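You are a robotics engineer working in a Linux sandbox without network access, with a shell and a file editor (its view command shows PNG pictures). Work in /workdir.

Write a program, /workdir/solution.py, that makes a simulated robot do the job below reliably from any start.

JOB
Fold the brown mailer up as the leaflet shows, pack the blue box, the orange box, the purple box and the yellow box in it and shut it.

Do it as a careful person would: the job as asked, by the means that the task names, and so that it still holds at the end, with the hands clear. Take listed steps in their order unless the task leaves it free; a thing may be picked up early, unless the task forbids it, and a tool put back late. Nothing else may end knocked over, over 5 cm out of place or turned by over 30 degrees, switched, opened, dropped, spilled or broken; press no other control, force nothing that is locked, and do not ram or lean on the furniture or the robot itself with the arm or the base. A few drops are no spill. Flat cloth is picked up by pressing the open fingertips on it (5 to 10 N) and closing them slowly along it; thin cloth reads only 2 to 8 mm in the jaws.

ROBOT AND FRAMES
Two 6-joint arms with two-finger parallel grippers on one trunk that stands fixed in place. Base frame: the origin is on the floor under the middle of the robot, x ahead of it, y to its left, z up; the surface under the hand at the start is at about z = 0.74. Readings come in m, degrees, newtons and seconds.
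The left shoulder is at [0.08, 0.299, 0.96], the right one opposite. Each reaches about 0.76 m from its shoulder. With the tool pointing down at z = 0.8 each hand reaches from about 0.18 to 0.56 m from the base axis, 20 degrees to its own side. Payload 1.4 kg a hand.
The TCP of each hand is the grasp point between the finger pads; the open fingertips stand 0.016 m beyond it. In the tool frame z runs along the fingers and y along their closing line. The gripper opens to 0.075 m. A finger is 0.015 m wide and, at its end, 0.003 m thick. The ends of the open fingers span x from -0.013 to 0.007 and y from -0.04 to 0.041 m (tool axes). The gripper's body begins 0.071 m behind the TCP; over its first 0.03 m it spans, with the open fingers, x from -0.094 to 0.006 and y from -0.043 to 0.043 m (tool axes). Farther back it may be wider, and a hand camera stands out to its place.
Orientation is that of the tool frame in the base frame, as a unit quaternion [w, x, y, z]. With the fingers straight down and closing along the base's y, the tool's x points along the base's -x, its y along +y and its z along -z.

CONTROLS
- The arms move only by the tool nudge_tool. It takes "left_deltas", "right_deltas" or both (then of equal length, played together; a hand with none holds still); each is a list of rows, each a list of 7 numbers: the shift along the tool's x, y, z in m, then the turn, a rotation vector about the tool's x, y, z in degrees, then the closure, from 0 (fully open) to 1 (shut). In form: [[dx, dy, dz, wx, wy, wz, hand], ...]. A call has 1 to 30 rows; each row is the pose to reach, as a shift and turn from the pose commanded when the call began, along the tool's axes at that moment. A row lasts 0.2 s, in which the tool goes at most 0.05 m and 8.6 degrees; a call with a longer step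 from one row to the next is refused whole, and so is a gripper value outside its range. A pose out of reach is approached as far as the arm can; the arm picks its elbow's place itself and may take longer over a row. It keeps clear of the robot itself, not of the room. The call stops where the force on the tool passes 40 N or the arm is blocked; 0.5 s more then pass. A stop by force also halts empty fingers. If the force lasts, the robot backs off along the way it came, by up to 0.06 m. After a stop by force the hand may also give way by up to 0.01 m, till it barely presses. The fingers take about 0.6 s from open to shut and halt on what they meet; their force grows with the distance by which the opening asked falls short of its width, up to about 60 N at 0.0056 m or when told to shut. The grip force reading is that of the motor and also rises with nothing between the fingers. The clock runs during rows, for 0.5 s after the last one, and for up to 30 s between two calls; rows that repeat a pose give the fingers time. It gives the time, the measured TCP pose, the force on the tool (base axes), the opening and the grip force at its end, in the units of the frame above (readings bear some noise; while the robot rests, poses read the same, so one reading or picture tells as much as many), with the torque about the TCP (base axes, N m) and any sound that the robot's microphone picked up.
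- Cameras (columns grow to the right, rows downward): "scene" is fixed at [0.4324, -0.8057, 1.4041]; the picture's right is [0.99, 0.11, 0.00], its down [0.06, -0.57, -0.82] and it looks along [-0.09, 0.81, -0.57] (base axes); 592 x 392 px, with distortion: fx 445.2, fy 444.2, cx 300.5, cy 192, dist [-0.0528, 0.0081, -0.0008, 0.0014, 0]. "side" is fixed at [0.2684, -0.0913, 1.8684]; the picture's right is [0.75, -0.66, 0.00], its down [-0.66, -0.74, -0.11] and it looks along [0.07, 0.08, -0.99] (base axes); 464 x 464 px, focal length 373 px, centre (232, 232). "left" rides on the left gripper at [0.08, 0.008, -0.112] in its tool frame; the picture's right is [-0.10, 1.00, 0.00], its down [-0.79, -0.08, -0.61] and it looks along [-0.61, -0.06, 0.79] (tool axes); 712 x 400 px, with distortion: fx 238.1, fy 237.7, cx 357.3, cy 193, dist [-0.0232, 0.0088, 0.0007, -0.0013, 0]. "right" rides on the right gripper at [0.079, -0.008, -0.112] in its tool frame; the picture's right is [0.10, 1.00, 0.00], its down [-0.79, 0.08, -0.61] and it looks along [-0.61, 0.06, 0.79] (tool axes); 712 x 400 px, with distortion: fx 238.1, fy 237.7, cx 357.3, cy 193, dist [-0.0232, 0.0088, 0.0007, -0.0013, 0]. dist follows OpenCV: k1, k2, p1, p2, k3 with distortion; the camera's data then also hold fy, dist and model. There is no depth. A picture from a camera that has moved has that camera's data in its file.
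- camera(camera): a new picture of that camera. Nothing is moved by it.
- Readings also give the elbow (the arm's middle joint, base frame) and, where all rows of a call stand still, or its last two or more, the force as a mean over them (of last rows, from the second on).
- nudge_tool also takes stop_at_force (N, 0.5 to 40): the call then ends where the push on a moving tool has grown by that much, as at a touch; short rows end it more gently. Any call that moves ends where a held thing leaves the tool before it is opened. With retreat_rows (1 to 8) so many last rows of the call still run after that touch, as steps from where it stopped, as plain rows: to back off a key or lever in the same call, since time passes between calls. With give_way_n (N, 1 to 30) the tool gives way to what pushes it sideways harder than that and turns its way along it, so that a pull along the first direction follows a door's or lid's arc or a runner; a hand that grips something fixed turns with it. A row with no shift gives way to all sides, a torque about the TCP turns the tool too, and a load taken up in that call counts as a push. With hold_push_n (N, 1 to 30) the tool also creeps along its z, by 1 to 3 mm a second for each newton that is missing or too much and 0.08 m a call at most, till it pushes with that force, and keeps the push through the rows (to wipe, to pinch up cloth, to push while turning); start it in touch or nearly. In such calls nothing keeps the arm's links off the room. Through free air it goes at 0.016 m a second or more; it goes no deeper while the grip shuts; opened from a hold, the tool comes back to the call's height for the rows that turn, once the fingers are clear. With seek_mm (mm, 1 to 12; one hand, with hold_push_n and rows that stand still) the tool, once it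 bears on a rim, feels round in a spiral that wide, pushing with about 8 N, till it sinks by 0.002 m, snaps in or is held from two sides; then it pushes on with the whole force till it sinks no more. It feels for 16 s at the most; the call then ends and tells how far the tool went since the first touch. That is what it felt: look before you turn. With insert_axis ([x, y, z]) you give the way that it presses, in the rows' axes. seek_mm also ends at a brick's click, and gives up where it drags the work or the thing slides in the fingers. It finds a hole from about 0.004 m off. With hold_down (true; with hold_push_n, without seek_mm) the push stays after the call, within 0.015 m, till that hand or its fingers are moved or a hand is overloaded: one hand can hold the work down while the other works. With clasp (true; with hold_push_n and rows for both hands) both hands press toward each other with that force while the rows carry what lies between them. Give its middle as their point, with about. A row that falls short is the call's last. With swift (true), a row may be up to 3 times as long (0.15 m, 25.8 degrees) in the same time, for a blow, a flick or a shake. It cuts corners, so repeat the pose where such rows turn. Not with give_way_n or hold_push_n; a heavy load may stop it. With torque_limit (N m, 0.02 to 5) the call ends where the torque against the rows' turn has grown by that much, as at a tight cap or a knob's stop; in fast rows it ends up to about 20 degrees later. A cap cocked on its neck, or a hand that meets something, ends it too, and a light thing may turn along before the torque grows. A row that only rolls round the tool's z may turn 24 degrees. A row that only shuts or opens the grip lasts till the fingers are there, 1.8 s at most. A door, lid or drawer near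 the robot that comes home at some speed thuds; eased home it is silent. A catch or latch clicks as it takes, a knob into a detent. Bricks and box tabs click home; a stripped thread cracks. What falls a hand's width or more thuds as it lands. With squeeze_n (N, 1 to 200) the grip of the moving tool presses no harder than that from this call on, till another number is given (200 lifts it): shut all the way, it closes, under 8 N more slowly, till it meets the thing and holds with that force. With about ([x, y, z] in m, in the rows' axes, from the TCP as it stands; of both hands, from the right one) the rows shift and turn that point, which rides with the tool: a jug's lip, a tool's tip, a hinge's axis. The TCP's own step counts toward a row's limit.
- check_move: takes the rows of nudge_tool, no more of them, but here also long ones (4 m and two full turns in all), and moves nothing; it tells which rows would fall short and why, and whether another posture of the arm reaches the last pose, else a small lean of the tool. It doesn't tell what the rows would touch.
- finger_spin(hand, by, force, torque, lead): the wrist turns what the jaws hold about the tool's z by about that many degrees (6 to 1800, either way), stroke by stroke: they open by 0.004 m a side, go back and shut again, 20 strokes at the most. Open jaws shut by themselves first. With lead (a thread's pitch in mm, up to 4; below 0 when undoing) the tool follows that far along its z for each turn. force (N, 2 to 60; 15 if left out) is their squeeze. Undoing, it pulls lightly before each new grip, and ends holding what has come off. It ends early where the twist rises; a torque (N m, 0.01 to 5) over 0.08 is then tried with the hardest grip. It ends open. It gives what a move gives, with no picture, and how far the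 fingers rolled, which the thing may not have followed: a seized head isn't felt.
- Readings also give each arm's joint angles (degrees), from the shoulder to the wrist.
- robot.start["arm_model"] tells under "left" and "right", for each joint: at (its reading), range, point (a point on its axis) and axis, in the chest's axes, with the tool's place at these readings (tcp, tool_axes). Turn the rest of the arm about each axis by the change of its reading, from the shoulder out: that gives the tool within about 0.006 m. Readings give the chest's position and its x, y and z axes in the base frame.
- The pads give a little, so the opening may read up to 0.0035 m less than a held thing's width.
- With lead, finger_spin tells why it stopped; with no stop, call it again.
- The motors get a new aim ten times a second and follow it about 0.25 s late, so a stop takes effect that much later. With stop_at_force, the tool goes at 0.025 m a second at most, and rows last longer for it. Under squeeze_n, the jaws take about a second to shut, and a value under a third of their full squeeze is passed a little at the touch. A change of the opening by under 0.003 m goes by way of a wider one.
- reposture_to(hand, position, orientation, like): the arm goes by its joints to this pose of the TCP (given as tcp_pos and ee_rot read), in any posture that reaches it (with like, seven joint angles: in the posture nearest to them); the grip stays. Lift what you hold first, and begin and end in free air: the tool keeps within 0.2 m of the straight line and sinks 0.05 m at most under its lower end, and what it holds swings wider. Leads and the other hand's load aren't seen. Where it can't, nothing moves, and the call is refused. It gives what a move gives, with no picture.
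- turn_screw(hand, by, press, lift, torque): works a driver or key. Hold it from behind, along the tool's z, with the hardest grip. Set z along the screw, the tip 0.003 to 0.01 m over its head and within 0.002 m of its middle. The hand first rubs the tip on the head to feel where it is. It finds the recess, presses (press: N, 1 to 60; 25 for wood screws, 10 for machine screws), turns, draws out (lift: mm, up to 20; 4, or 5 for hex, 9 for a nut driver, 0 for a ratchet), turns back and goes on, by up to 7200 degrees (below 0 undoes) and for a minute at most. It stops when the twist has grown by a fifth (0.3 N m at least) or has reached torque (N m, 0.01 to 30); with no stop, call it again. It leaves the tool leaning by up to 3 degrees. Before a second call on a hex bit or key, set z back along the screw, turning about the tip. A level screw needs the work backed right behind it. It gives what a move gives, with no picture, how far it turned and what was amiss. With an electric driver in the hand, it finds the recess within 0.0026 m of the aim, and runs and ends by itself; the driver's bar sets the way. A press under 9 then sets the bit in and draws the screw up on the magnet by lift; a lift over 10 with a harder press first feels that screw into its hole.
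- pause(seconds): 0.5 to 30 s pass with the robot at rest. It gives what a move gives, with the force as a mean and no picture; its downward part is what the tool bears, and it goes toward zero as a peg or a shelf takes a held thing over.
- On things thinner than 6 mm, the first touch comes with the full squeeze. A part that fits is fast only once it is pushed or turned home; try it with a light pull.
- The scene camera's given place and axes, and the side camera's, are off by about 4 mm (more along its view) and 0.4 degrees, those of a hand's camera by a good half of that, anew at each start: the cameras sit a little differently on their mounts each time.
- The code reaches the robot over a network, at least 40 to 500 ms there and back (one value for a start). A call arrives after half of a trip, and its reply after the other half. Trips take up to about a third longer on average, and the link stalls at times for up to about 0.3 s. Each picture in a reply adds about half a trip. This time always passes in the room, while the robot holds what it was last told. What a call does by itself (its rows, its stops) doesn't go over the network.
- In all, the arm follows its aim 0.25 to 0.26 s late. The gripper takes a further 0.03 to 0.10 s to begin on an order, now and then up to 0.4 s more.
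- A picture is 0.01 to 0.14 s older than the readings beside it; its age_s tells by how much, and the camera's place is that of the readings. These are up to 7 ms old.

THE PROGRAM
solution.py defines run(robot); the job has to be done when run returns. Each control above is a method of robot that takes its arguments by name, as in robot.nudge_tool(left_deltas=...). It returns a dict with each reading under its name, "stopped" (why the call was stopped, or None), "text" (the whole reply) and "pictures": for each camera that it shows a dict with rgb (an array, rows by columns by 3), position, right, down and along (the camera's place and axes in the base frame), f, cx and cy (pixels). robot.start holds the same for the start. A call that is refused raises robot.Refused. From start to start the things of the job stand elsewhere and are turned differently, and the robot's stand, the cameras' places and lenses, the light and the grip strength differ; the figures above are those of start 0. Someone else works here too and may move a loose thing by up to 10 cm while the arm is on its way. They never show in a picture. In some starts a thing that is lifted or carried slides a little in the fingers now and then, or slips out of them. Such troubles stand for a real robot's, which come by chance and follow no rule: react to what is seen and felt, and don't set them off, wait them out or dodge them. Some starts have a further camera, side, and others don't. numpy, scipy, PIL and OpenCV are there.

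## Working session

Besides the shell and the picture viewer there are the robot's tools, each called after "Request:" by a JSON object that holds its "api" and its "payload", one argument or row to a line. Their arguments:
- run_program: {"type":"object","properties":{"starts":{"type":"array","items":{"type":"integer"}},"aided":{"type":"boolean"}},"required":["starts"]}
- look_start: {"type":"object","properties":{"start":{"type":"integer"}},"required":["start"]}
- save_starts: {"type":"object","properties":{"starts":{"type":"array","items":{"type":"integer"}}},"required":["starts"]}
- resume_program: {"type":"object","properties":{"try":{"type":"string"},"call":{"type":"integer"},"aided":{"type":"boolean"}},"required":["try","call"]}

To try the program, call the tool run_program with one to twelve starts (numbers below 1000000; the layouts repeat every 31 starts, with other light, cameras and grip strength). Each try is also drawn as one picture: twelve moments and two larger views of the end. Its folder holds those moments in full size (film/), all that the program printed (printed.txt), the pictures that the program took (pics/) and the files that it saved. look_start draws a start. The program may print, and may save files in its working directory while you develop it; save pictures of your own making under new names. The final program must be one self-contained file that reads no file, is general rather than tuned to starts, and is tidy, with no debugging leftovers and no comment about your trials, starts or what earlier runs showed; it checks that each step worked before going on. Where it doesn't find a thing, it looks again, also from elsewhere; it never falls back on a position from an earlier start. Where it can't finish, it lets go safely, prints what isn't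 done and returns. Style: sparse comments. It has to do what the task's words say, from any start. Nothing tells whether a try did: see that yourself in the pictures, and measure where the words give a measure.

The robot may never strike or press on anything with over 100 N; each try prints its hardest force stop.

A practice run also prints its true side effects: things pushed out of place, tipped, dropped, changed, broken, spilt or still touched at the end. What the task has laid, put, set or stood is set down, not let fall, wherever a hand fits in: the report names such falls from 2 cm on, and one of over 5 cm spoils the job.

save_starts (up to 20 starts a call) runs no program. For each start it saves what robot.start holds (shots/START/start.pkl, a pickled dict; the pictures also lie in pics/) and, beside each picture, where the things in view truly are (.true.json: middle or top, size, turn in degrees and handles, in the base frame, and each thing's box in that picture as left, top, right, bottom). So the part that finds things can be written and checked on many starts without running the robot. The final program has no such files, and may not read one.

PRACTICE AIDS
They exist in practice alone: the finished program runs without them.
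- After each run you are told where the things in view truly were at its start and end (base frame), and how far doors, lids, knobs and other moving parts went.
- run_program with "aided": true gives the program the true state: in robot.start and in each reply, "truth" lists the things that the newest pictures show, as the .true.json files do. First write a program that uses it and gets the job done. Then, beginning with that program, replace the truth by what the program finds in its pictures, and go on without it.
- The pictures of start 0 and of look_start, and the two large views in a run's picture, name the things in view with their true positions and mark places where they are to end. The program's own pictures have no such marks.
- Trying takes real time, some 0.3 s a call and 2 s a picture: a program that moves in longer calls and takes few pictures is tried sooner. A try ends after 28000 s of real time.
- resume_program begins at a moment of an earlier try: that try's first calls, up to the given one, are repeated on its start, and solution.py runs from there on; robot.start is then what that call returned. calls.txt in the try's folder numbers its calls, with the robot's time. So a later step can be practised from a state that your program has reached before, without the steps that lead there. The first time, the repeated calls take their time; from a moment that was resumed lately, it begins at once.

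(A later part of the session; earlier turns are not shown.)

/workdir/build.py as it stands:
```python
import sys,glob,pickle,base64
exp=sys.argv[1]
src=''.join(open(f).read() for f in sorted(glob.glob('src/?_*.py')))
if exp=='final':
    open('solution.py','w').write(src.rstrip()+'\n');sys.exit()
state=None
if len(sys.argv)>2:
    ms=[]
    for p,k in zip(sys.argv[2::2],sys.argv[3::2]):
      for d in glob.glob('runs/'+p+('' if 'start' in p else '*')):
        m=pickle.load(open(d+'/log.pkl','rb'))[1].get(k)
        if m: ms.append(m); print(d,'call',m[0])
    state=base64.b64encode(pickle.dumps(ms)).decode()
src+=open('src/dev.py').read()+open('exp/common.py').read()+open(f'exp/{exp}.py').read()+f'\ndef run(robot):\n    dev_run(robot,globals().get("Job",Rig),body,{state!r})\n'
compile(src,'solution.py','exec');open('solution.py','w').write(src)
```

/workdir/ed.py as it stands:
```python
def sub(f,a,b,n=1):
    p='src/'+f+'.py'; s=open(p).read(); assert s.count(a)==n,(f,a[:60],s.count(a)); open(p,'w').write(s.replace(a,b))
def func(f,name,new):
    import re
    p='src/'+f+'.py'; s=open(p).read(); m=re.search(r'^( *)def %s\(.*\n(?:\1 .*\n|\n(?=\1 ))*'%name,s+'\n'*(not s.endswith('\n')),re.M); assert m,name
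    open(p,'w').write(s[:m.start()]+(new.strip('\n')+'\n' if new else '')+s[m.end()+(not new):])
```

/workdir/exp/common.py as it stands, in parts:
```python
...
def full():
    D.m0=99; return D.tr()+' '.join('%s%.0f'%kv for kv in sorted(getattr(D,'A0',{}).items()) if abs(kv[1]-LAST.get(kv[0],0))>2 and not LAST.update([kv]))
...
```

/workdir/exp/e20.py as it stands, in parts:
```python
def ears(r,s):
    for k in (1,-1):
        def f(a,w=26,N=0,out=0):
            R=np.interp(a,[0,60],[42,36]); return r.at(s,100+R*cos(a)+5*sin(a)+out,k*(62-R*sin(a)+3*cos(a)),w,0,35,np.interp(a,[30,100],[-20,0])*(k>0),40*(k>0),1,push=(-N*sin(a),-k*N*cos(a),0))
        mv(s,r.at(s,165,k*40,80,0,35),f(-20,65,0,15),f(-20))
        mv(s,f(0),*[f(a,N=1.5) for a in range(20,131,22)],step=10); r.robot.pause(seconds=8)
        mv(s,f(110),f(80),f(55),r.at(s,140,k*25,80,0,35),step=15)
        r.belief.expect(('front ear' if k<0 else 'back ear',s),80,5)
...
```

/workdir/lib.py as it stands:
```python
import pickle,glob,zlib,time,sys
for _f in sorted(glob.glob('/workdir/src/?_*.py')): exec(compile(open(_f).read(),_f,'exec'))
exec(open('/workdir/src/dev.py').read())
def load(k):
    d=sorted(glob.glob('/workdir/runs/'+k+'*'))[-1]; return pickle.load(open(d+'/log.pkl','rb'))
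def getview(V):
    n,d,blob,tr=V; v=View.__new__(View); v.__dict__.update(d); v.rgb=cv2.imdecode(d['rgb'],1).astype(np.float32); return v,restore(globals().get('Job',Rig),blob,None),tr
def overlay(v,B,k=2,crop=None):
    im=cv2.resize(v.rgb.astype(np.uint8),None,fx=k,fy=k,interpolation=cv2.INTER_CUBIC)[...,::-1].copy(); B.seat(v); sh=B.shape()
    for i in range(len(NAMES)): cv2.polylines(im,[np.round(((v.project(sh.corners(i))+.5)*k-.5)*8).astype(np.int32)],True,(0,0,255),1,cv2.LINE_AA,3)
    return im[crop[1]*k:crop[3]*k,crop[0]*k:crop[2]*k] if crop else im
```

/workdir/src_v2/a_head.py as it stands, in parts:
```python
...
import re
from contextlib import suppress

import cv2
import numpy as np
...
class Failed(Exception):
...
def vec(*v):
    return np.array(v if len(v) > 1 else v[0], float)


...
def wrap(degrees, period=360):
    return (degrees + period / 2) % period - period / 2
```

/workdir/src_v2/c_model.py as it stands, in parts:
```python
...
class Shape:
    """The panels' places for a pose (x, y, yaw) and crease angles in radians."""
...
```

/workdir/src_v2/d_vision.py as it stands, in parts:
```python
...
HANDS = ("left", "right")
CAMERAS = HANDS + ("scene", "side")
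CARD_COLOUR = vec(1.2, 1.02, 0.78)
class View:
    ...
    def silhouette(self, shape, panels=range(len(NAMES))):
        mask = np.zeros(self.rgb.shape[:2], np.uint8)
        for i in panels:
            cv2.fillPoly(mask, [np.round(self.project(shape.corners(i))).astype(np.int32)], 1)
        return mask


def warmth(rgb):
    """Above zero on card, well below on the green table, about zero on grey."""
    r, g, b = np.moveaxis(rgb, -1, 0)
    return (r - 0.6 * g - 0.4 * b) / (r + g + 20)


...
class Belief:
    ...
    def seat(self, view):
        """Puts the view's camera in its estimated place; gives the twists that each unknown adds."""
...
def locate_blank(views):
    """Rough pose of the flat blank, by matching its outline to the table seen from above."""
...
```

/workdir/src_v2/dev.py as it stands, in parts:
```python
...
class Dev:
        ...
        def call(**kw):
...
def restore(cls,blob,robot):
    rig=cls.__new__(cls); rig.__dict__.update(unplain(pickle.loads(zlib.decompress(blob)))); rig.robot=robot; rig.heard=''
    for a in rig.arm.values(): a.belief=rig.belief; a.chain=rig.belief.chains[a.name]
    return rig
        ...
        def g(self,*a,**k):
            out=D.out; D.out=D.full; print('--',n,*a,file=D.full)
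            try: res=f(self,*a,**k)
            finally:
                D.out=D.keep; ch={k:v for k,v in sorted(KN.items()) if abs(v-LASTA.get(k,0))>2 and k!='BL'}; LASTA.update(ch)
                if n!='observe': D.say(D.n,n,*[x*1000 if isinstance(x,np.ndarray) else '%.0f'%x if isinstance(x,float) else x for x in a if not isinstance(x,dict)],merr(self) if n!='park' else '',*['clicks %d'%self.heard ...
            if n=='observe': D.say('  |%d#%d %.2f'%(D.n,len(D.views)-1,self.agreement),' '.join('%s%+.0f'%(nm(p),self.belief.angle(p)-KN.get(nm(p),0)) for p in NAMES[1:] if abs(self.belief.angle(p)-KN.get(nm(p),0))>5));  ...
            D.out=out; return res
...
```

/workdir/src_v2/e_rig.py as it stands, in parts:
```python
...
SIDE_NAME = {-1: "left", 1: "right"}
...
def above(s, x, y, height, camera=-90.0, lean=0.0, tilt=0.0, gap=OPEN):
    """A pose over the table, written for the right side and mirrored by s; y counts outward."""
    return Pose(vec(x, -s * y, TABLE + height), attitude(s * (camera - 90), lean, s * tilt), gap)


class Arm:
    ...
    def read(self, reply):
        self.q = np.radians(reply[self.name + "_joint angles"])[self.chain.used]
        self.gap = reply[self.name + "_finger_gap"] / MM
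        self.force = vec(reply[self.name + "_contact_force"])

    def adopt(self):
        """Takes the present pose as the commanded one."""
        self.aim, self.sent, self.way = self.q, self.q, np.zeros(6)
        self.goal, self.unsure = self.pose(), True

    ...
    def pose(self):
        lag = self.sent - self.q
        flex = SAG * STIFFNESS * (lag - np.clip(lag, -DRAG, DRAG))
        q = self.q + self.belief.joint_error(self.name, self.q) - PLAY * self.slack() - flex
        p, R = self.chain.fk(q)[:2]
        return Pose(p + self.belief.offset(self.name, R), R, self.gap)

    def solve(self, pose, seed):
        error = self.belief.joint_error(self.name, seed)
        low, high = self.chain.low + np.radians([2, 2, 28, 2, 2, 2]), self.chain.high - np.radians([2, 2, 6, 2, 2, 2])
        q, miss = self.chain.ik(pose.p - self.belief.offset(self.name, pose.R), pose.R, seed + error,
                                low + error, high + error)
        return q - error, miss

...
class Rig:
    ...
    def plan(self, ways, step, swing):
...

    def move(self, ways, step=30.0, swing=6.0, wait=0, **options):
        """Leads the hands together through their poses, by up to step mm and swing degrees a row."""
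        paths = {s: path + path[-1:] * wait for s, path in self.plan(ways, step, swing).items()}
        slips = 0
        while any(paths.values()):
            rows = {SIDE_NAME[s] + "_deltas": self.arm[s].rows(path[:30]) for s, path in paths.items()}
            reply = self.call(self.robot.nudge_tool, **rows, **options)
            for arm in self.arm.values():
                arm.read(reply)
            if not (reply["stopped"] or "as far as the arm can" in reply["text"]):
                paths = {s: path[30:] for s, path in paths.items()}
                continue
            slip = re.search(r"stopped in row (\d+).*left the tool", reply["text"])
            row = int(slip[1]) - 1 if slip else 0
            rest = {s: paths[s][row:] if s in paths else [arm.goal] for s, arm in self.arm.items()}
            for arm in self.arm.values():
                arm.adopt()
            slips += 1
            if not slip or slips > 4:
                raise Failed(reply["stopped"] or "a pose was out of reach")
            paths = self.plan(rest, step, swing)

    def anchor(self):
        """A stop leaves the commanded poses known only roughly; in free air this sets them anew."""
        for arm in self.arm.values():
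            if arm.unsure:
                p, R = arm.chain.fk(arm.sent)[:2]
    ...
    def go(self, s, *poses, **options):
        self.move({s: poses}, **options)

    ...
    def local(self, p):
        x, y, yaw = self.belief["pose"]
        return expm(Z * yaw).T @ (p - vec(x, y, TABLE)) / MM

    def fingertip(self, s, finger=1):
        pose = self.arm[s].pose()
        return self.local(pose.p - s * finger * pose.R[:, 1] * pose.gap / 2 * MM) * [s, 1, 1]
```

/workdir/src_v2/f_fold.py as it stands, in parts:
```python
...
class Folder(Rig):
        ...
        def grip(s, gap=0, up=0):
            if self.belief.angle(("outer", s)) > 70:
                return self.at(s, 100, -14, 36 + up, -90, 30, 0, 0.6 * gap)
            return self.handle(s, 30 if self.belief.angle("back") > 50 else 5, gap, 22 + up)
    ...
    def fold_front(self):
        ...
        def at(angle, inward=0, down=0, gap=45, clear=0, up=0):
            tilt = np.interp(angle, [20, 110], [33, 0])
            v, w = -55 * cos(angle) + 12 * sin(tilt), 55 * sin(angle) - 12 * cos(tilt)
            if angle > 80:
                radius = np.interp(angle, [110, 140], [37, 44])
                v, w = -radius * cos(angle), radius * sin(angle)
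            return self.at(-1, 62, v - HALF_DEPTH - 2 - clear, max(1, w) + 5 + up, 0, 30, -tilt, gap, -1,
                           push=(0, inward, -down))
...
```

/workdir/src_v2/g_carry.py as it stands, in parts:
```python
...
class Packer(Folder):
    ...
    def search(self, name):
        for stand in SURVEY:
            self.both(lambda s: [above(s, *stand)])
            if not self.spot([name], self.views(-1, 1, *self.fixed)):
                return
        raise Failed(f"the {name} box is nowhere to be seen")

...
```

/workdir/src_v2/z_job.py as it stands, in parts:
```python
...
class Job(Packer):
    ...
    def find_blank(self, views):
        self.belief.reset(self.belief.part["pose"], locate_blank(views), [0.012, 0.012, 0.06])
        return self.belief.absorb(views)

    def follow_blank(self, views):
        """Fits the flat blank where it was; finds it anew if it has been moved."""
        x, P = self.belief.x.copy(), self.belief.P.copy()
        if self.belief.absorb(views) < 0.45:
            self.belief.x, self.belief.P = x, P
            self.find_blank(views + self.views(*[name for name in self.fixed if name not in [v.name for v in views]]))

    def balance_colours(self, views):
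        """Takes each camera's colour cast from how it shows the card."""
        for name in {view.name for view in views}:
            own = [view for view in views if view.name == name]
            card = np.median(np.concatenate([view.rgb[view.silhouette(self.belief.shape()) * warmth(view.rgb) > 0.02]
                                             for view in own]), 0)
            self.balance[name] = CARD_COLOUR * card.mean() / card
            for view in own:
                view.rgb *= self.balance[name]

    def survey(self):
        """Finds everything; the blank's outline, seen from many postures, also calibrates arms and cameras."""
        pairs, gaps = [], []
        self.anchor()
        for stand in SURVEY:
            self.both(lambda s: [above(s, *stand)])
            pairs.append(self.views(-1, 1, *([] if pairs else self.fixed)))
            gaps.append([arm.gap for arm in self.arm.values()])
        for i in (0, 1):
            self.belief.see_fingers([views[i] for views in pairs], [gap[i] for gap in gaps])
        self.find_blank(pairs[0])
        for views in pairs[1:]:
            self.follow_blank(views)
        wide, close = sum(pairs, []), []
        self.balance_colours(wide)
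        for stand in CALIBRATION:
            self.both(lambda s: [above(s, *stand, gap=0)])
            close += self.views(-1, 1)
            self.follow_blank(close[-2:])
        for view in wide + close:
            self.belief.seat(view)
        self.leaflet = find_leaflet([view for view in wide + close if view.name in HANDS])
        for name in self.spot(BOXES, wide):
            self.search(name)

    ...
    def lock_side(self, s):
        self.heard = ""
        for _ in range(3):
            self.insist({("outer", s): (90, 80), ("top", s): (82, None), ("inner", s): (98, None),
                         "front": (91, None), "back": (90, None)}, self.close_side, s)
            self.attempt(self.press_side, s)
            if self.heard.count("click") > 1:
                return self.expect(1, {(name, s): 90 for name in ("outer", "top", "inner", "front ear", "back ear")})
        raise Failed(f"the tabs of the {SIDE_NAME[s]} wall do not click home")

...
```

View /workdir/v/a.png

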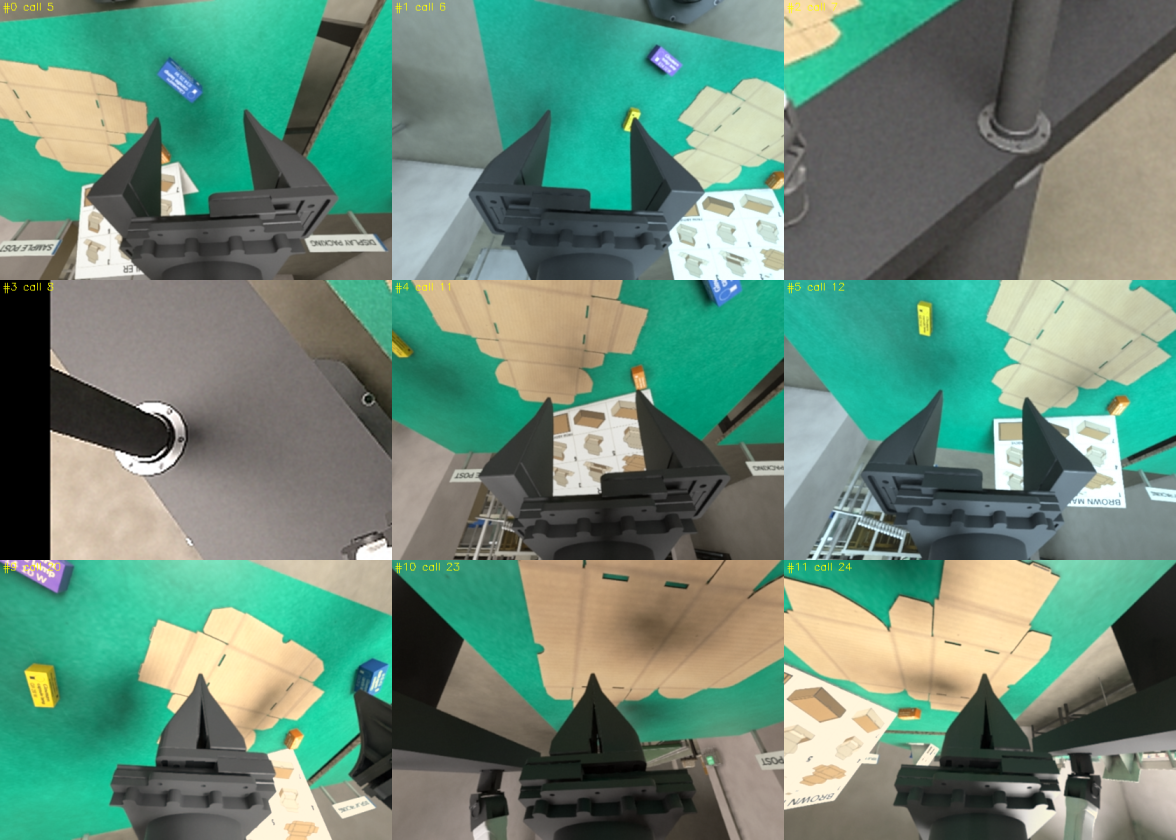

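```bash
cd /workdir && cat > replay.py <<'E'
"""replay.py part runs... : replays the survey on logged pictures"""
from lib import *
import os
CAST=eval(os.environ.get('CAST','None'))
def one(d):
    log,marks,views=pickle.load(open(d+'/log.pkl','rb'))
    r=restore(Job,views[0][2],None); n_end=marks['survey'][0]; T={}
    V=[V for V in views if V[0]<=n_end]
    for x in V[::-1]:
        for t in x[3]: T[t['name']]=t
    Q={n:[x for x in V if x[1]['name']==n] for n in CAMERAS}; got=[]; ag=[]; lost=[]
    def views_(*cams):
        out=[]
        for c in cams:
            n=SIDE_NAME.get(c,c); x=Q[n].pop(0) if n in HANDS else Q[n][0]; v,old,_=getview(x)
            v.rgb=np.float32(np.clip(v.rgb/old.balance[n]*(CAST or 1),0,255)*r.balance[n]); r.belief.seat(v); out.append(v)
            if c in r.arm: r.arm[c].gap=old.arm[c].gap
        got.extend(out); return out
    r.views=views_; r.both=r.anchor=lambda *a,**k:None; r.search=lambda n:lost.append(n); r.boxes={}
    ab=r.belief.absorb
    def absorb(vs): ag.append(ab(vs)); return ag[-1]
    r.belief.absorb=absorb
    r.survey(); t=T['brown mailer']; old=restore(Job,marks['survey'][1],None)
    e=lambda r:'M(%.0f %.0f %.0f)'%(*r.local(vec(t['centre']))[:2],wrap(t['yaw']-np.degrees(r.belief['pose'][2])))
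    end=restore(Job,marks['end'][1],None)
    def tip(a,b):
        o=[]
        for s in(-1,1):
            q=b.arm[s].solve(above(s,.4,.12,0,-90,20,20),b.arm[s].aim)[0]; P=[]
            for z in(a,b):
                z.arm[s].q=z.arm[s].sent=q; P.append(z.arm[s].pose().p)
            o.append((P[0]-P[1])*1000)
        return o
    print(d[5:],'old',e(old),'new',e(r),'agree',len(ag),'%.2f %.2f'%(min(ag),np.median(ag)),*tip(r,end),lost,'box %.0f'%max([np.linalg.norm(b[:2]-T[k+' box']['centre'][:2])*1000 for k,b in r.boxes.items()]+[0]),flush=True)
ds=sum([sorted(glob.glob('runs/'+p+'*')) for p in sys.argv[2:]],[])
for d in ds[int(sys.argv[1])::2]: one(d)
E
cat > rp <<'E'
#!/bin/bash
python3 replay.py 0 "$@" > /tmp/a & python3 replay.py 1 "$@" > /tmp/b; wait; cat /tmp/a /tmp/b
E
chmod +x rp; ./rp 101_start64 101_start75
python3 - <<'E'
from ed import *
func('z_job','balance_colours','''    def balance_colours(self, views):
        """Takes each camera's colour cast from how it shows the card."""
        shape = Shape(locate_blank(views), self.belief["angles"])
        for name in {view.name for view in views}:
            own = [view for view in views if view.name == name]
            rgb = np.concatenate([cv2.blur(view.rgb, (5, 5))[view.silhouette(shape) > 0] for view in own])
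            if len(rgb):
                card = np.median(rgb[warmth(rgb) > np.percentile(warmth(rgb), 85) - 0.04], 0)
                self.balance[name] = np.clip(CARD_COLOUR * card.mean() / card, 0.7, 1.4)
            for view in own:
                view.rgb *= self.balance[name]
''')
sub('z_job','''        self.find_blank(pairs[0])
        for views in pairs[1:]:
            self.follow_blank(views)
        wide, close = sum(pairs, []), []
        self.balance_colours(wide)
''','''        wide, close = sum(pairs, []), []
        self.balance_colours(wide)
        self.find_blank(pairs[0])
        for views in pairs[1:]:
            self.follow_blank(views)
''')
E
time ./rp 101 099
```

```text
101_start64 old M(-2 -6 -0) new M(-2 -6 -0) agree 8 0.50 0.60 [-0.3 -4.  -0. ] [ 0.8 -6.1  0.2] ['orange', 'purple', 'yellow'] box 5
101_start75 old M(1 2 -1) new M(1 2 -1) agree 8 0.92 0.93 [-0.3 -0.8  0. ] [-0.8 -0.6 -0.2] [] box 4
101_start64 old M(-2 -6 -0) new M(-2 -4 -0) agree 8 0.92 0.94 [-2.3 -2.9  0.1] [-3.4 -5.8  2.3] [] box 6
101_start71 old M(3 -1 -0) new M(3 -1 -0) agree 8 0.90 0.94 [ 0.7 -0.6 -0.2] [ 0.2 -0.4 -0.5] [] box 5
101_start73 old M(-2 3 -1) new M(-2 3 -1) agree 8 0.90 0.94 [ 0.8  0.4 -0.2] [ 0.4  0.9 -0.7] [] box 5
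101_start75 old M(1 2 -1) new M(1 2 -1) agree 8 0.92 0.93 [-0.3 -0.8  0. ] [-0.9 -0.6 -0.2] [] box 4
099_start26 old M(-0 1 -0) new M(-0 1 -0) agree 8 0.85 0.92 [ 0.9  0.5 -0.3] [ 0.7  1.2 -0.2] [] box 3
099_start29 old M(2 -5 -0) new M(2 -5 -0) agree 8 0.92 0.94 [-0. -0.  0.] [-0. -0.  0.] [] box 9
099_start38 old M(4 -3 -1) new M(4 -3 -1) agree 8 0.92 0.93 [-0.2  0.3 -0.1] [ 0.9  0.5 -0.2] [] box 8
099_start45 old M(1 0 0) new M(1 0 0) agree 8 0.91 0.93 [ 2.1  0.9 -0.2] [ 2.5  0.8 -0.7] [] box 4
099_start51 old M(3 5 -0) new M(3 5 -0) agree 8 0.92 0.94 [ 0.7  0.3 -0.2] [ 0.6 -0.1 -0.1] [] box 10
099_start59 old M(2 2 -0) new M(2 2 -0) agree 8 0.87 0.94 [ 0.9  0.7 -0.9] [ 0.8  0.4 -0.5] [] box 8
101_start69 old M(3 -2 -1) new M(3 -2 -1) agree 8 0.92 0.94 [ 0.5 -0.1 -0.7] [ 1. -0. -0.] [] box 7
101_start72 old M(3 -1 -1) new M(3 -1 -1) agree 8 0.91 0.94 [ 0.4 -0.1 -0. ] [ 0.1 -0.7 -0.2] [] box 5
101_start74 old M(2 -1 -0) new M(2 -1 -0) agree 8 0.90 0.93 [-0.4  1.  -0. ] [-0.3  0.2 -0.2] [] box 3
101_start76 old M(0 1 0) new M(0 1 0) agree 8 0.91 0.94 [ 1.3  0.7 -0.4] [ 1.6  0.5 -0.4] [] box 2
099_start27 old M(-4 -2 1) new M(-4 -2 1) agree 8 0.92 0.94 [1.8 0.2 0.2] [ 1.2 -0.3 -0.1] [] box 9
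099_start35 old M(-0 5 -0) new M(-0 5 -0) agree 8 0.92 0.94 [ 0.1 -1.4 -0.1] [-0.6  0.7 -0.2] [] box 7
099_start42 old M(-3 2 -0) new M(-3 2 -0) agree 8 0.86 0.94 [ 1.6 -0.6 -0.1] [ 0.8  0.  -0.3] [] box 5
099_start47 old M(-2 -3 0) new M(-2 -3 0) agree 8 0.89 0.91 [ 0.7  0.1 -0. ] [-0.1 -1.  -0.2] [] box 6
099_start54 old M(4 1 -1) new M(4 1 -1) agree 8 0.88 0.93 [ 0.9 -0.4 -0.3] [ 1.6 -0.8  0.2] [] box 9
099_start61 old M(-3 -2 -0) new M(-3 -2 -0) agree 8 0.92 0.93 [ 1.1  0.4 -0.4] [ 0.9  0.1 -0.3] [] box 6
real	1m54.021s
user	3m39.507s
sys	0m3.057s
```

```bash
cd /workdir && ./fl 101_start64 168 219 130; CAST='(0.87,1.03,1.12)' ./rp 101_start64 101_start75 101_start69 101_start72;  CAST='(1.13,1.0,0.85)' ./rp 101_start64 101_start75 101_start69 101_start72
```

```text
168 L(30 -1 15.9)e(0 -1 2)F(0 1 1)g0 
169 L(31 -1 6.2)e(1 -1 0)F(1 1 7)g0 
170 L(30 0 6.8)e(0 0 1)F(1 1 17)g0 
171 R(228 1 13.2)e(1 1 1)F(1 0 2)g40 
172 R(217 -2 3.2)e(-1 -2 2)F(7 -1 6)g40 
173 R(209 -3 31.6)e(1 -3 -1)F(9 0 1)g41 ri14 rt14
174 R(226 0 10.6)e(0 0 0)F(-1 2 -1)g40 ri1 rt1
175 R(228 -2 10.4)e(1 -2 -2)F(-1 2 -1)g40 
176 R(216 -3 2.8)e(-2 -3 1)F(7 -3 7)g40 
177 R(216 -2 9.7)e(0 -2 -1)F(5 1 -3)g40 ro3
178 R(207 -5 10.0)e(-5 -5 1)F(-2 -2 1)g40 ri4 ro9 rt5
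179 R(202 -3 10.5)e(-4 -3 3)F(-1 -3 2)g40 
180 R(198 -2 7.1)e(0 -2 0)F(3 2 -2)g40 
181 L(30 -1 81.9)e(0 -1 -4)F(2 3 -2)g0 M(-4 -3 5 y0) tilt1 ro5
182 L(122 -1 15.0)e(1 -1 1)F(-1 -1 2)g0 
183 L(122 0 7.5)e(1 0 1)F(3 2 5)g0 M(-3 -3 1 y0) ri6 rt8
184 L(122 0 7.5)e(1 0 1)F(2 2 8)g0 ri9 ro3 rt10
185 R(147 -1 35.6)e(-8 -1 8)F(3 3 -1)g33 ri11 ro0 rt89
187 R(230 -1 69.2)e(0 -1 -1)F(0 -1 -2)g32 ri1 rt49
188 L(121 -2 81.6)e(0 -2 -4)F(0 -1 -3)g0 
189 L(-161 -10 164.2)e(-1 0 -1)F(0 -4 0)g75 R(161 -11 163.8)e(1 -1 -1)F(0 -4 -1)g73 
193 L(-186 -26 108.3)e(-1 -1 -2)F(0 0 1)g50 R(186 -26 108.4)e(1 -1 -2)F(1 0 1)g50 
197 L(-186 -26 108.3)e(-1 -1 -2)F(-1 1 2)g50 R(186 -26 108.4)e(1 -1 -2)F(0 0 0)g50 
198 L(-232 0 70.0)e(-2 0 0)F(0 -3 0)g32 M(-1 -4 2 y0) 
199 R(-29 1 15.0)e(1 1 1)F(1 0 2)g0 
200 R(-29 0 4.1)e(1 0 -2)F(-1 2 7)g0 
201 R(-29 0 5.5)e(1 0 0)F(1 0 15)g0 
202 L(-227 -2 11.5)e(0 -2 0)F(1 0 2)g40 
203 L(-218 -2 3.4)e(0 -2 2)F(-6 -4 6)g40 
204 L(-210 -2 32.2)e(0 -2 -1)F(-9 0 1)g40 li17 lt15
205 L(-227 -1 10.1)e(-1 -1 -1)F(1 1 0)g40 li5 lt3
206 L(-230 -2 10.3)e(-3 -2 -2)F(2 3 -3)g40 
207 L(-217 -3 2.9)e(1 -3 1)F(-6 -1 6)g40 lt2
208 L(-217 -4 8.6)e(-1 -4 -2)F(-6 -2 -1)g40 lt4
209 L(-208 -3 12.4)e(4 -3 3)F(1 -4 2)g40 lo6
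210 L(-204 -2 12.1)e(4 -2 4)F(1 -2 0)g40 
211 L(-195 -3 8.8)e(3 -3 2)F(-2 3 -2)g40 
212 R(-28 0 83.1)e(2 0 -3)F(-2 3 -2)g0 
213 R(-121 -1 16.0)e(0 -1 2)F(-1 1 3)g0 
214 R(-120 -2 3.2)e(1 -2 -3)F(-3 3 3)g0 
215 R(-121 -3 3.8)e(0 -3 -2)F(-1 2 8)g0 li7 lo4 lt6
216 L(-154 -2 27.0)e(1 -2 -1)F(-4 2 -3)g32 li5 lo29
218 L(-230 0 68.9)e(0 0 -1)F(-1 0 -1)g32 lo8 lt3
219 R(-120 -2 82.5)e(1 -2 -4)F(-2 2 -2)g0 
101_start64 old M(-2 -6 -0) new M(-2 -4 -0) agree 8 0.92 0.94 [-2.2 -2.9  0.1] [-3.4 -5.9  2.3] [] box 6
101_start69 old M(3 -2 -1) new M(3 -2 -1) agree 8 0.92 0.94 [ 0.5 -0.2 -0.8] [ 1.1 -0.  -0. ] [] box 7
101_start75 old M(1 2 -1) new M(1 2 -1) agree 8 0.92 0.93 [-0.3 -0.8  0. ] [-0.9 -0.6 -0.2] [] box 5
101_start72 old M(3 -1 -1) new M(3 -1 -1) agree 8 0.91 0.94 [ 0.4 -0.1 -0. ] [ 0.  -0.7 -0.2] [] box 6
101_start64 old M(-2 -6 -0) new M(-2 -4 -0) agree 8 0.92 0.94 [-2.3 -2.9  0.1] [-3.5 -5.9  2.4] [] box 6
101_start69 old M(3 -2 -1) new M(3 -2 -1) agree 8 0.92 0.94 [ 0.5 -0.1 -0.7] [ 1. -0. -0.] [] box 7
101_start75 old M(1 2 -1) new M(1 2 -1) agree 8 0.92 0.93 [-0.4 -0.8 -0. ] [-0.8 -0.6 -0.2] [] box 4
101_start72 old M(3 -1 -1) new M(3 -1 -1) agree 8 0.91 0.94 [ 0.4 -0.1 -0. ] [ 0.  -0.7 -0.2] [] box 5
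```

```bash
cd /workdir && grep -H 'passed its limit' runs/0[89]*/full.txt runs/1*/full.txt | sed 's/runs.//; s/.full.txt//; s/stops so far.*stopped//; s/: the force on the tool passed its limit//; s/(the readings.*//' | cut -c1-190; ./fl 101_start74 359 365 140;  ./fl 101_start74 391 407 120; python3 - <<'E'
from lib import *
log,marks,views=load('101_start75')
for l in log[233:238]: print(l[0],l[3]['time_s'],*[l[3][k] for k in('right_tcp_pos','right_contact_force','right_wrist_torque','right_joint angles','left_tcp_pos')])
E
```

```text
085_start20:234 L(-44 -47 7.2)e(-14 -29 -8)F(-4 -1 3)g0 BL83 F109  in row 12 (left hand) at 40 N 
085_start4:288 R(127 -111 37.9)e(12 -10 20)F(0 -1 -2)g0   in row 25 (right hand) at 40 N 
096_start0:248 L(-53 -16 36.7)e(9 1 19)F(1 1 4)g12 F147 lfe-32 rfe-32  in row 13 (right hand) at 40 N 
096_start1:545 L(-97 -49 62.7)e(-82 -2 1)F(-1 0 1)g39 M(4 -4 1 y3) BL160 li90 lt89  in row 4 (left hand) at 40 N 
098_start10:296 L(-50 -13 10.2)e(0 7 4)F(-1 0 1)g0 F92  in row 4 (left hand) at 40 N 
098_start10:411 R(107 10 19.7)e(1 4 -4)F(1 0 2)g9 B88 rbe90 rfe90 ri109 rt71  in row 2 (right hand) at 40 N 
099_start54:339 L(-102 2 12.2)e(-1 -4 -7)F(-1 -1 4)g10 li103 lt78  in row 13 (left hand) at 40 N 
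101_start74:365 L(-103 6 10.4)e(-2 0 -9)F(-1 -1 2)g10 li106 lt75  in row 16 (left hand) at 40 N 
101_start75:238 L(-61 -28 40.3)e(1 1 5)F(0 -2 2)g12   in row 3 (right hand) at 40 N 
359 L(-104 6 27.2)e(2 0 3)F(-2 0 3)g14 lbe93 lfe93 li99 lt72
360 L(-104 6 27.1)e(-3 0 3)F(-2 0 0)g14 
361 L(-104 7 25.5)e(-3 1 6)F(-2 -1 23)g15 li101
362 L(-105 8 25.6)e(-4 2 0)F(1 2 -3)g11 lbe91 lfe91 li109 lt69
363 L(-105 8 25.2)e(1 2 1)F(-3 -1 2)g13 li106
364 L(-106 8 25.2)e(-5 2 1)F(0 0 1)g12 li108
365 L(-103 6 10.4)e(-2 0 -9)F(-1 -1 2)g10 li106 lt75 stops so far: 1, the hardest at 40 N stopped in row 16 (left hand): the force on the to
391 R(207 5 38.9)e(2 -1 1)F(1 -1 2)g60  stops so far: 1, the hardest at 40 N
392 R(105 6 31.0)e(1 0 3)F(4 -1 5)g44 rbe90 rfe90 ri15 ro90 rt99 stops so far: 1, the hardest at 40 N
393 R(104 7 29.7)e(0 1 5)F(4 -4 4)g26 ri53 stops so far: 1, the hardest at 40 N
394 R(103 7 30.3)e(-3 1 6)F(6 -3 5)g19 rbe93 rfe93 ri74 rt88 stops so far: 1, the hardest at 40 N
395 R(104 7 29.8)e(3 1 6)F(3 -2 3)g20  stops so far: 1, the hardest at 40 N
396 R(101 6 29.8)e(0 0 11)F(3 -3 25)g20  stops so far: 1, the hardest at 40 N
397 R(102 7 29.7)e(1 1 0)F(0 0 -3)g20 ri76 rt86 stops so far: 1, the hardest at 40 N
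398 R(103 8 30.5)e(-3 2 6)F(3 0 5)g15 ri95 rt74 stops so far: 1, the hardest at 40 N
399 R(103 8 29.9)e(2 2 6)F(1 -1 4)g15  stops so far: 1, the hardest at 40 N
400 R(101 7 26.9)e(0 1 8)F(3 -3 25)g15 ri96 stops so far: 1, the hardest at 40 N
401 R(103 9 27.6)e(2 3 1)F(1 0 -2)g15 rt73 stops so far: 1, the hardest at 40 N
402 R(104 9 27.8)e(-2 3 4)F(2 -2 4)g13 ri103 rt70 stops so far: 1, the hardest at 40 N
403 R(103 8 27.7)e(2 2 4)F(1 -1 2)g13  stops so far: 1, the hardest at 40 N
404 R(103 10 22.7)e(2 4 4)F(0 0 17)g14 ri104 stops so far: 1, the hardest at 40 N
405 R(104 10 20.7)e(3 4 -2)F(0 1 1)g13 rbe90 rfe90 ri107 stops so far: 1, the hardest at 40 N
406 R(106 8 22.4)e(-6 2 2)F(-2 1 -1)g28 ri87 ro88 stops so far: 1, the hardest at 40 N
407 R(113 7 83.8)e(1 1 -1)F(0 1 -2)g28 rfe88 ri62 rt56 stops so far: 1, the hardest at 40 N
234 447.2 [0.4228, -0.0754, 0.758] [-0.3, 0.8, 11.3] [0.05, -0.05, -0.09] [29.2, 40.0, 0.0, 104.2, 20.0, 70.7, -59.7] [0.3896, 0.1799, 0.8656]
235 449.1 [0.4204, -0.0761, 0.7559] [0.6, 0.5, 18.8] [0.12, -0.09, 0.02] [29.4, 40.1, 0.0, 104.5, 20.1, 71.0, -59.7] [0.3895, 0.1799, 0.8655]
236 453.4 [0.4199, -0.0764, 0.7556] [0.8, -0.1, 17.8] [0.04, -0.11, -0.01] [29.4, 40.1, 0.0, 104.5, 20.1, 71.0, -59.7] [0.3148, 0.0654, 0.7891]
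237 457.8 [0.4199, -0.0764, 0.7556] [1.3, 0.7, 18.2] [0.09, -0.13, 0.02] [29.4, 40.1, 0.0, 104.5, 20.1, 71.0, -59.7] [0.4141, 0.0658, 0.7935]
238 459.0 [0.428, -0.0721, 0.7597] [-1.0, -0.6, 1.3] [0.09, -0.01, 0.0] [29.3, 39.7, 0.0, 104.7, 18.1, 70.8, -59.8] [0.3996, 0.064, 0.796]
```

```bash
cd /workdir && cat > rs.py <<'E'
import glob,re,sys
for p in sys.argv[1:]:
  for d in sorted(glob.glob('runs/'+p+'*')):
    t=open(d+'/full.txt').read(); o=[]
    for m in re.finditer(r'-- roll_side (-?1)\n(.*?)\n-- ',t,re.S):
        s=''
        for l in m[2].split('\n'):
            k=re.match(r'\d+ %s\(\S+ \S+ (\S+)\)e\(.*?\)F\(\S+ \S+ (\S+)\)g(\d+)'%'LR'[m[1]=='1'],l)
            if k and (int(k[2])>9 or 'click' in l or 'limit' in l): s+=' w%.0f/g%s/F%s%s'%(float(k[1]),k[3],k[2],'*'*l.count('click')+'!'*('limit' in l))
        o.append(s)
    print(d[5:],' |'.join(o))
E
python3 rs.py 098 099 101
```

```text
098_start10  w8/g10/F14 w14/g10/F18 w17/g11/F1** w18/g9/F18 | w23/g16/F18 w20/g9/F2!
098_start11  w9/g10/F9** | w28/g11/F0** w25/g10/F20
098_start12  w9/g10/F10** | w23/g16/F19 w19/g10/F20**
098_start13  w29/g16/F22 w26/g10/F24** | w25/g13/F22 w15/g10/F16**
098_start15  w27/g12/F1** w20/g10/F17 | w30/g18/F24 w17/g10/F16**
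098_start17  w29/g18/F25 w19/g10/F17** | w30/g19/F23 w18/g10/F18**
098_start18  w17/g10/F14** | w7/g10/F11**
098_start19  w14/g10/F14** | w24/g10/F21**
098_start21  w28/g20/F24 w17/g10/F17** | w31/g20/F25 w9/g9/F17 w19/g11/F-4** w22/g10/F19
098_start22  w18/g10/F15** | w27/g14/F20 w15/g10/F14**
098_start24  w23/g14/F19 w17/g10/F17** | w9/g12/F13 w12/g10/F17**
098_start25  w28/g20/F24 w25/g10/F2** w16/g10/F18 | w28/g19/F24 w26/g10/F26**
099_start26  w28/g18/F25 w25/g10/F25** | w30/g18/F24 w18/g10/F17**
099_start27  w23/g16/F18 w10/g10/F16** | w29/g20/F22 w15/g10/F14**
099_start29 
099_start35 
099_start38  w29/g19/F23 w27/g11/F-1** w19/g10/F16 | w30/g18/F26 w27/g11/F-1** w15/g10/F16
099_start42  w28/g20/F23 w26/g10/F24** | w29/g20/F24 w14/g10/F16**
099_start45  w12/g10/F13** | w7/g10/F15**
099_start47  w8/g10/F15** | w7/g9/F14 w8/g10/F12**
099_start51  w28/g20/F22 w29/g9/F24 w30/g9/F22 | w10/g11/F10** | w30/g19/F24 w15/g10/F16**
099_start54  w12/g10/F4! | w9/g13/F13 w20/g9/F24**
099_start59  w28/g19/F23 w23/g11/F-2** w10/g10/F10 | w28/g21/F24 w13/g10/F16**
099_start61  w30/g19/F24 w18/g10/F17** | w29/g19/F24 w19/g10/F18**
101_start64  w29/g9/F25 w25/g9/F26 w16/g10/F12 | | w13/g10/F15 w10/g10/F16 w22/g9/F19 | w14/g10/F14 w10/g10/F15 w10/g10/F10 | w10/g10/F12 w23/g9/F23 w9/g9/F14
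101_start69  w8/g10/F12** | w24/g17/F20 w14/g10/F13**
101_start71  w28/g11/F0** w12/g10/F12 | w8/g10/F14**
101_start72  w27/g10/F22** | w15/g10/F14**
101_start73  w8/g10/F13** | w7/g10/F12 w21/g10/F22**
101_start74  w28/g20/F25 w26/g15/F23 w10/g10/F2! | w30/g20/F25 w27/g15/F25 w23/g14/F17 | w18/g10/F17**
101_start75 
101_start76  w13/g9/F14 w9/g10/F12** | w12/g10/F12**
```

```bash
cd /workdir && python3 - <<'E'
from ed import *
func('e_rig','move','''    def move(self, ways, step=30.0, swing=6.0, wait=0, **options):
        """Leads the hands together through their poses, by up to step mm and swing degrees a row.

        Card that snaps over in the fingers or jolts a pinning hand stops the call; the move then goes on."""
        paths = {s: path + path[-1:] * wait for s, path in self.plan(ways, step, swing).items()}
        harmless = ["left the tool"] + [arm.name + " hand" for s, arm in self.arm.items()
                                        if s not in ways and arm.goal.push.any()]
        jolts = 0
        while any(paths.values()):
            rows = {SIDE_NAME[s] + "_deltas": self.arm[s].rows(path[:30]) for s, path in paths.items()}
            reply = self.call(self.robot.nudge_tool, **rows, **options)
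            for arm in self.arm.values():
                arm.read(reply)
            if not (reply["stopped"] or "as far as the arm can" in reply["text"]):
                paths = {s: path[30:] for s, path in paths.items()}
                continue
            jolt = re.search(rf"stopped in row (\\d+).*({'|'.join(harmless)})", reply["text"])
            row = int(jolt[1]) - 1 if jolt else 0
            rest = {s: paths[s][row:] if s in paths else [arm.goal] for s, arm in self.arm.items()}
            for arm in self.arm.values():
                arm.adopt()
            jolts += 1
            if not jolt or jolts > 4:
                raise Failed(reply["stopped"] or "a pose was out of reach")
            paths = self.plan(rest, step, swing)
''')
func('f_fold','roll_side','''    def astride(self, s, u, w, gap=0, tilt=-3, inward=0, down=0):
        return self.at(s, u, 6, w, -90, np.interp(tilt, [25, 49], [34, 26]), tilt, gap, 1, push=(-inward, 0, -down))

    def clicked(self):
        return self.heard.count("click") > 1

    def roll_side(self, s):
        """One finger holds the outer wall upright while the other rolls the inner wall over the ears."""
        at = partial(self.astride, s)
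        self.go(s, at(210, 85, 60, 49), at(205, 38, 60, 49))
        self.go(s, at(145, 32, 60, 49, 1), at(121, 36, 58, 49, 2), at(104, 42, 52, 32, 2.5, 1),
                at(104, 28, 44, 20, 2, 3), step=8)
        if self.fingertip(s)[2] < 38:
            self.go(s, at(104, 25, 32, 0, 1, 1), at(107, 24, 28, -8, 1, 1), step=8)
            for squeeze in (10, 13, 8, 15):
                if not self.clicked():
                    self.stroke_side(s, squeeze)
        self.go(s, at(112, self.fingertip(s)[2], 28, 0), wait=2, squeeze_n=200)
        self.go(s, at(112, 85, 28, 0), step=15)

    def stroke_side(self, s, squeeze):
        """Pinches the tabs over their slots, then strokes the inner wall down in a light grip."""
        at = partial(self.astride, s)
        for _ in range(3):
            self.go(s, at(106, 25, 10.5), step=4, wait=3, squeeze_n=200)
            if self.arm[s].gap < 13:
                break
            self.go(s, at(107, 24, self.arm[s].gap + 3, -8), wait=2)
        self.go(s, at(101, 24), wait=7, squeeze_n=squeeze)
        for down in (9, 14, 19, 24):
            if not self.clicked() and self.fingertip(s)[2] > 18:
                self.go(s, at(101, 24, down=down - 2), at(101, 24, down=down), wait=2)
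        self.go(s, at(101, self.fingertip(s)[2]))
''')
sub('a_head','from contextlib import suppress\n','from contextlib import suppress\nfrom functools import partial\n')
sub('z_job','self.heard.count("click") > 1','self.clicked()')
sub('f_fold','''            if angle > 80:
                radius = np.interp(angle, [110, 140], [37, 44])''','''            if angle > 80 or start > 50:
                radius = np.interp(angle, [70, 80, 110, 140], [32, 37, 37, 44])''')
E
python3 dry.py d1 .39 0 -90 | grep -i 'roll\|stroke\|Error\|calls\|close_side'; cat > rs.py <<'E'
import glob,re,sys
for p in sys.argv[1:]:
  for d in sorted(glob.glob('runs/'+p+'*')):
    t=open(d+'/full.txt').read(); o=[]
    for m in re.finditer(r'-- roll_side (-?1)\n(.*?)\n-- ',t,re.S):
        s=''
        for l in m[2].split('\n')[3:]:
            k=re.match(r'\d+ .*%s\(\S+ \S+ (\S+)\)e\(.*?\)F\(\S+ \S+ (\S+)\)g(\d+)'%'LR'[m[1]=='1'],l)
            if k and int(k[3])<26: s+=' '+k[3]+('w%.0fF%s'%(float(k[1]),k[2]))*(int(k[2])>7)+'*'*l.count('click')+'!'*('limit' in l)+'~'*('held' in l)
        o.append(s)
    print(d[14:],' |'.join(o))
E
python3 build.py j3
```

```text
164 roll_side:249 arms 35 [-23. -22. 188.][  9. -13. 177.]
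167 close_side:203 Rh:rw 11 Rh:L 10 Ra:T 5 Rh:T 8
== mark roll_sides
333 calls
```

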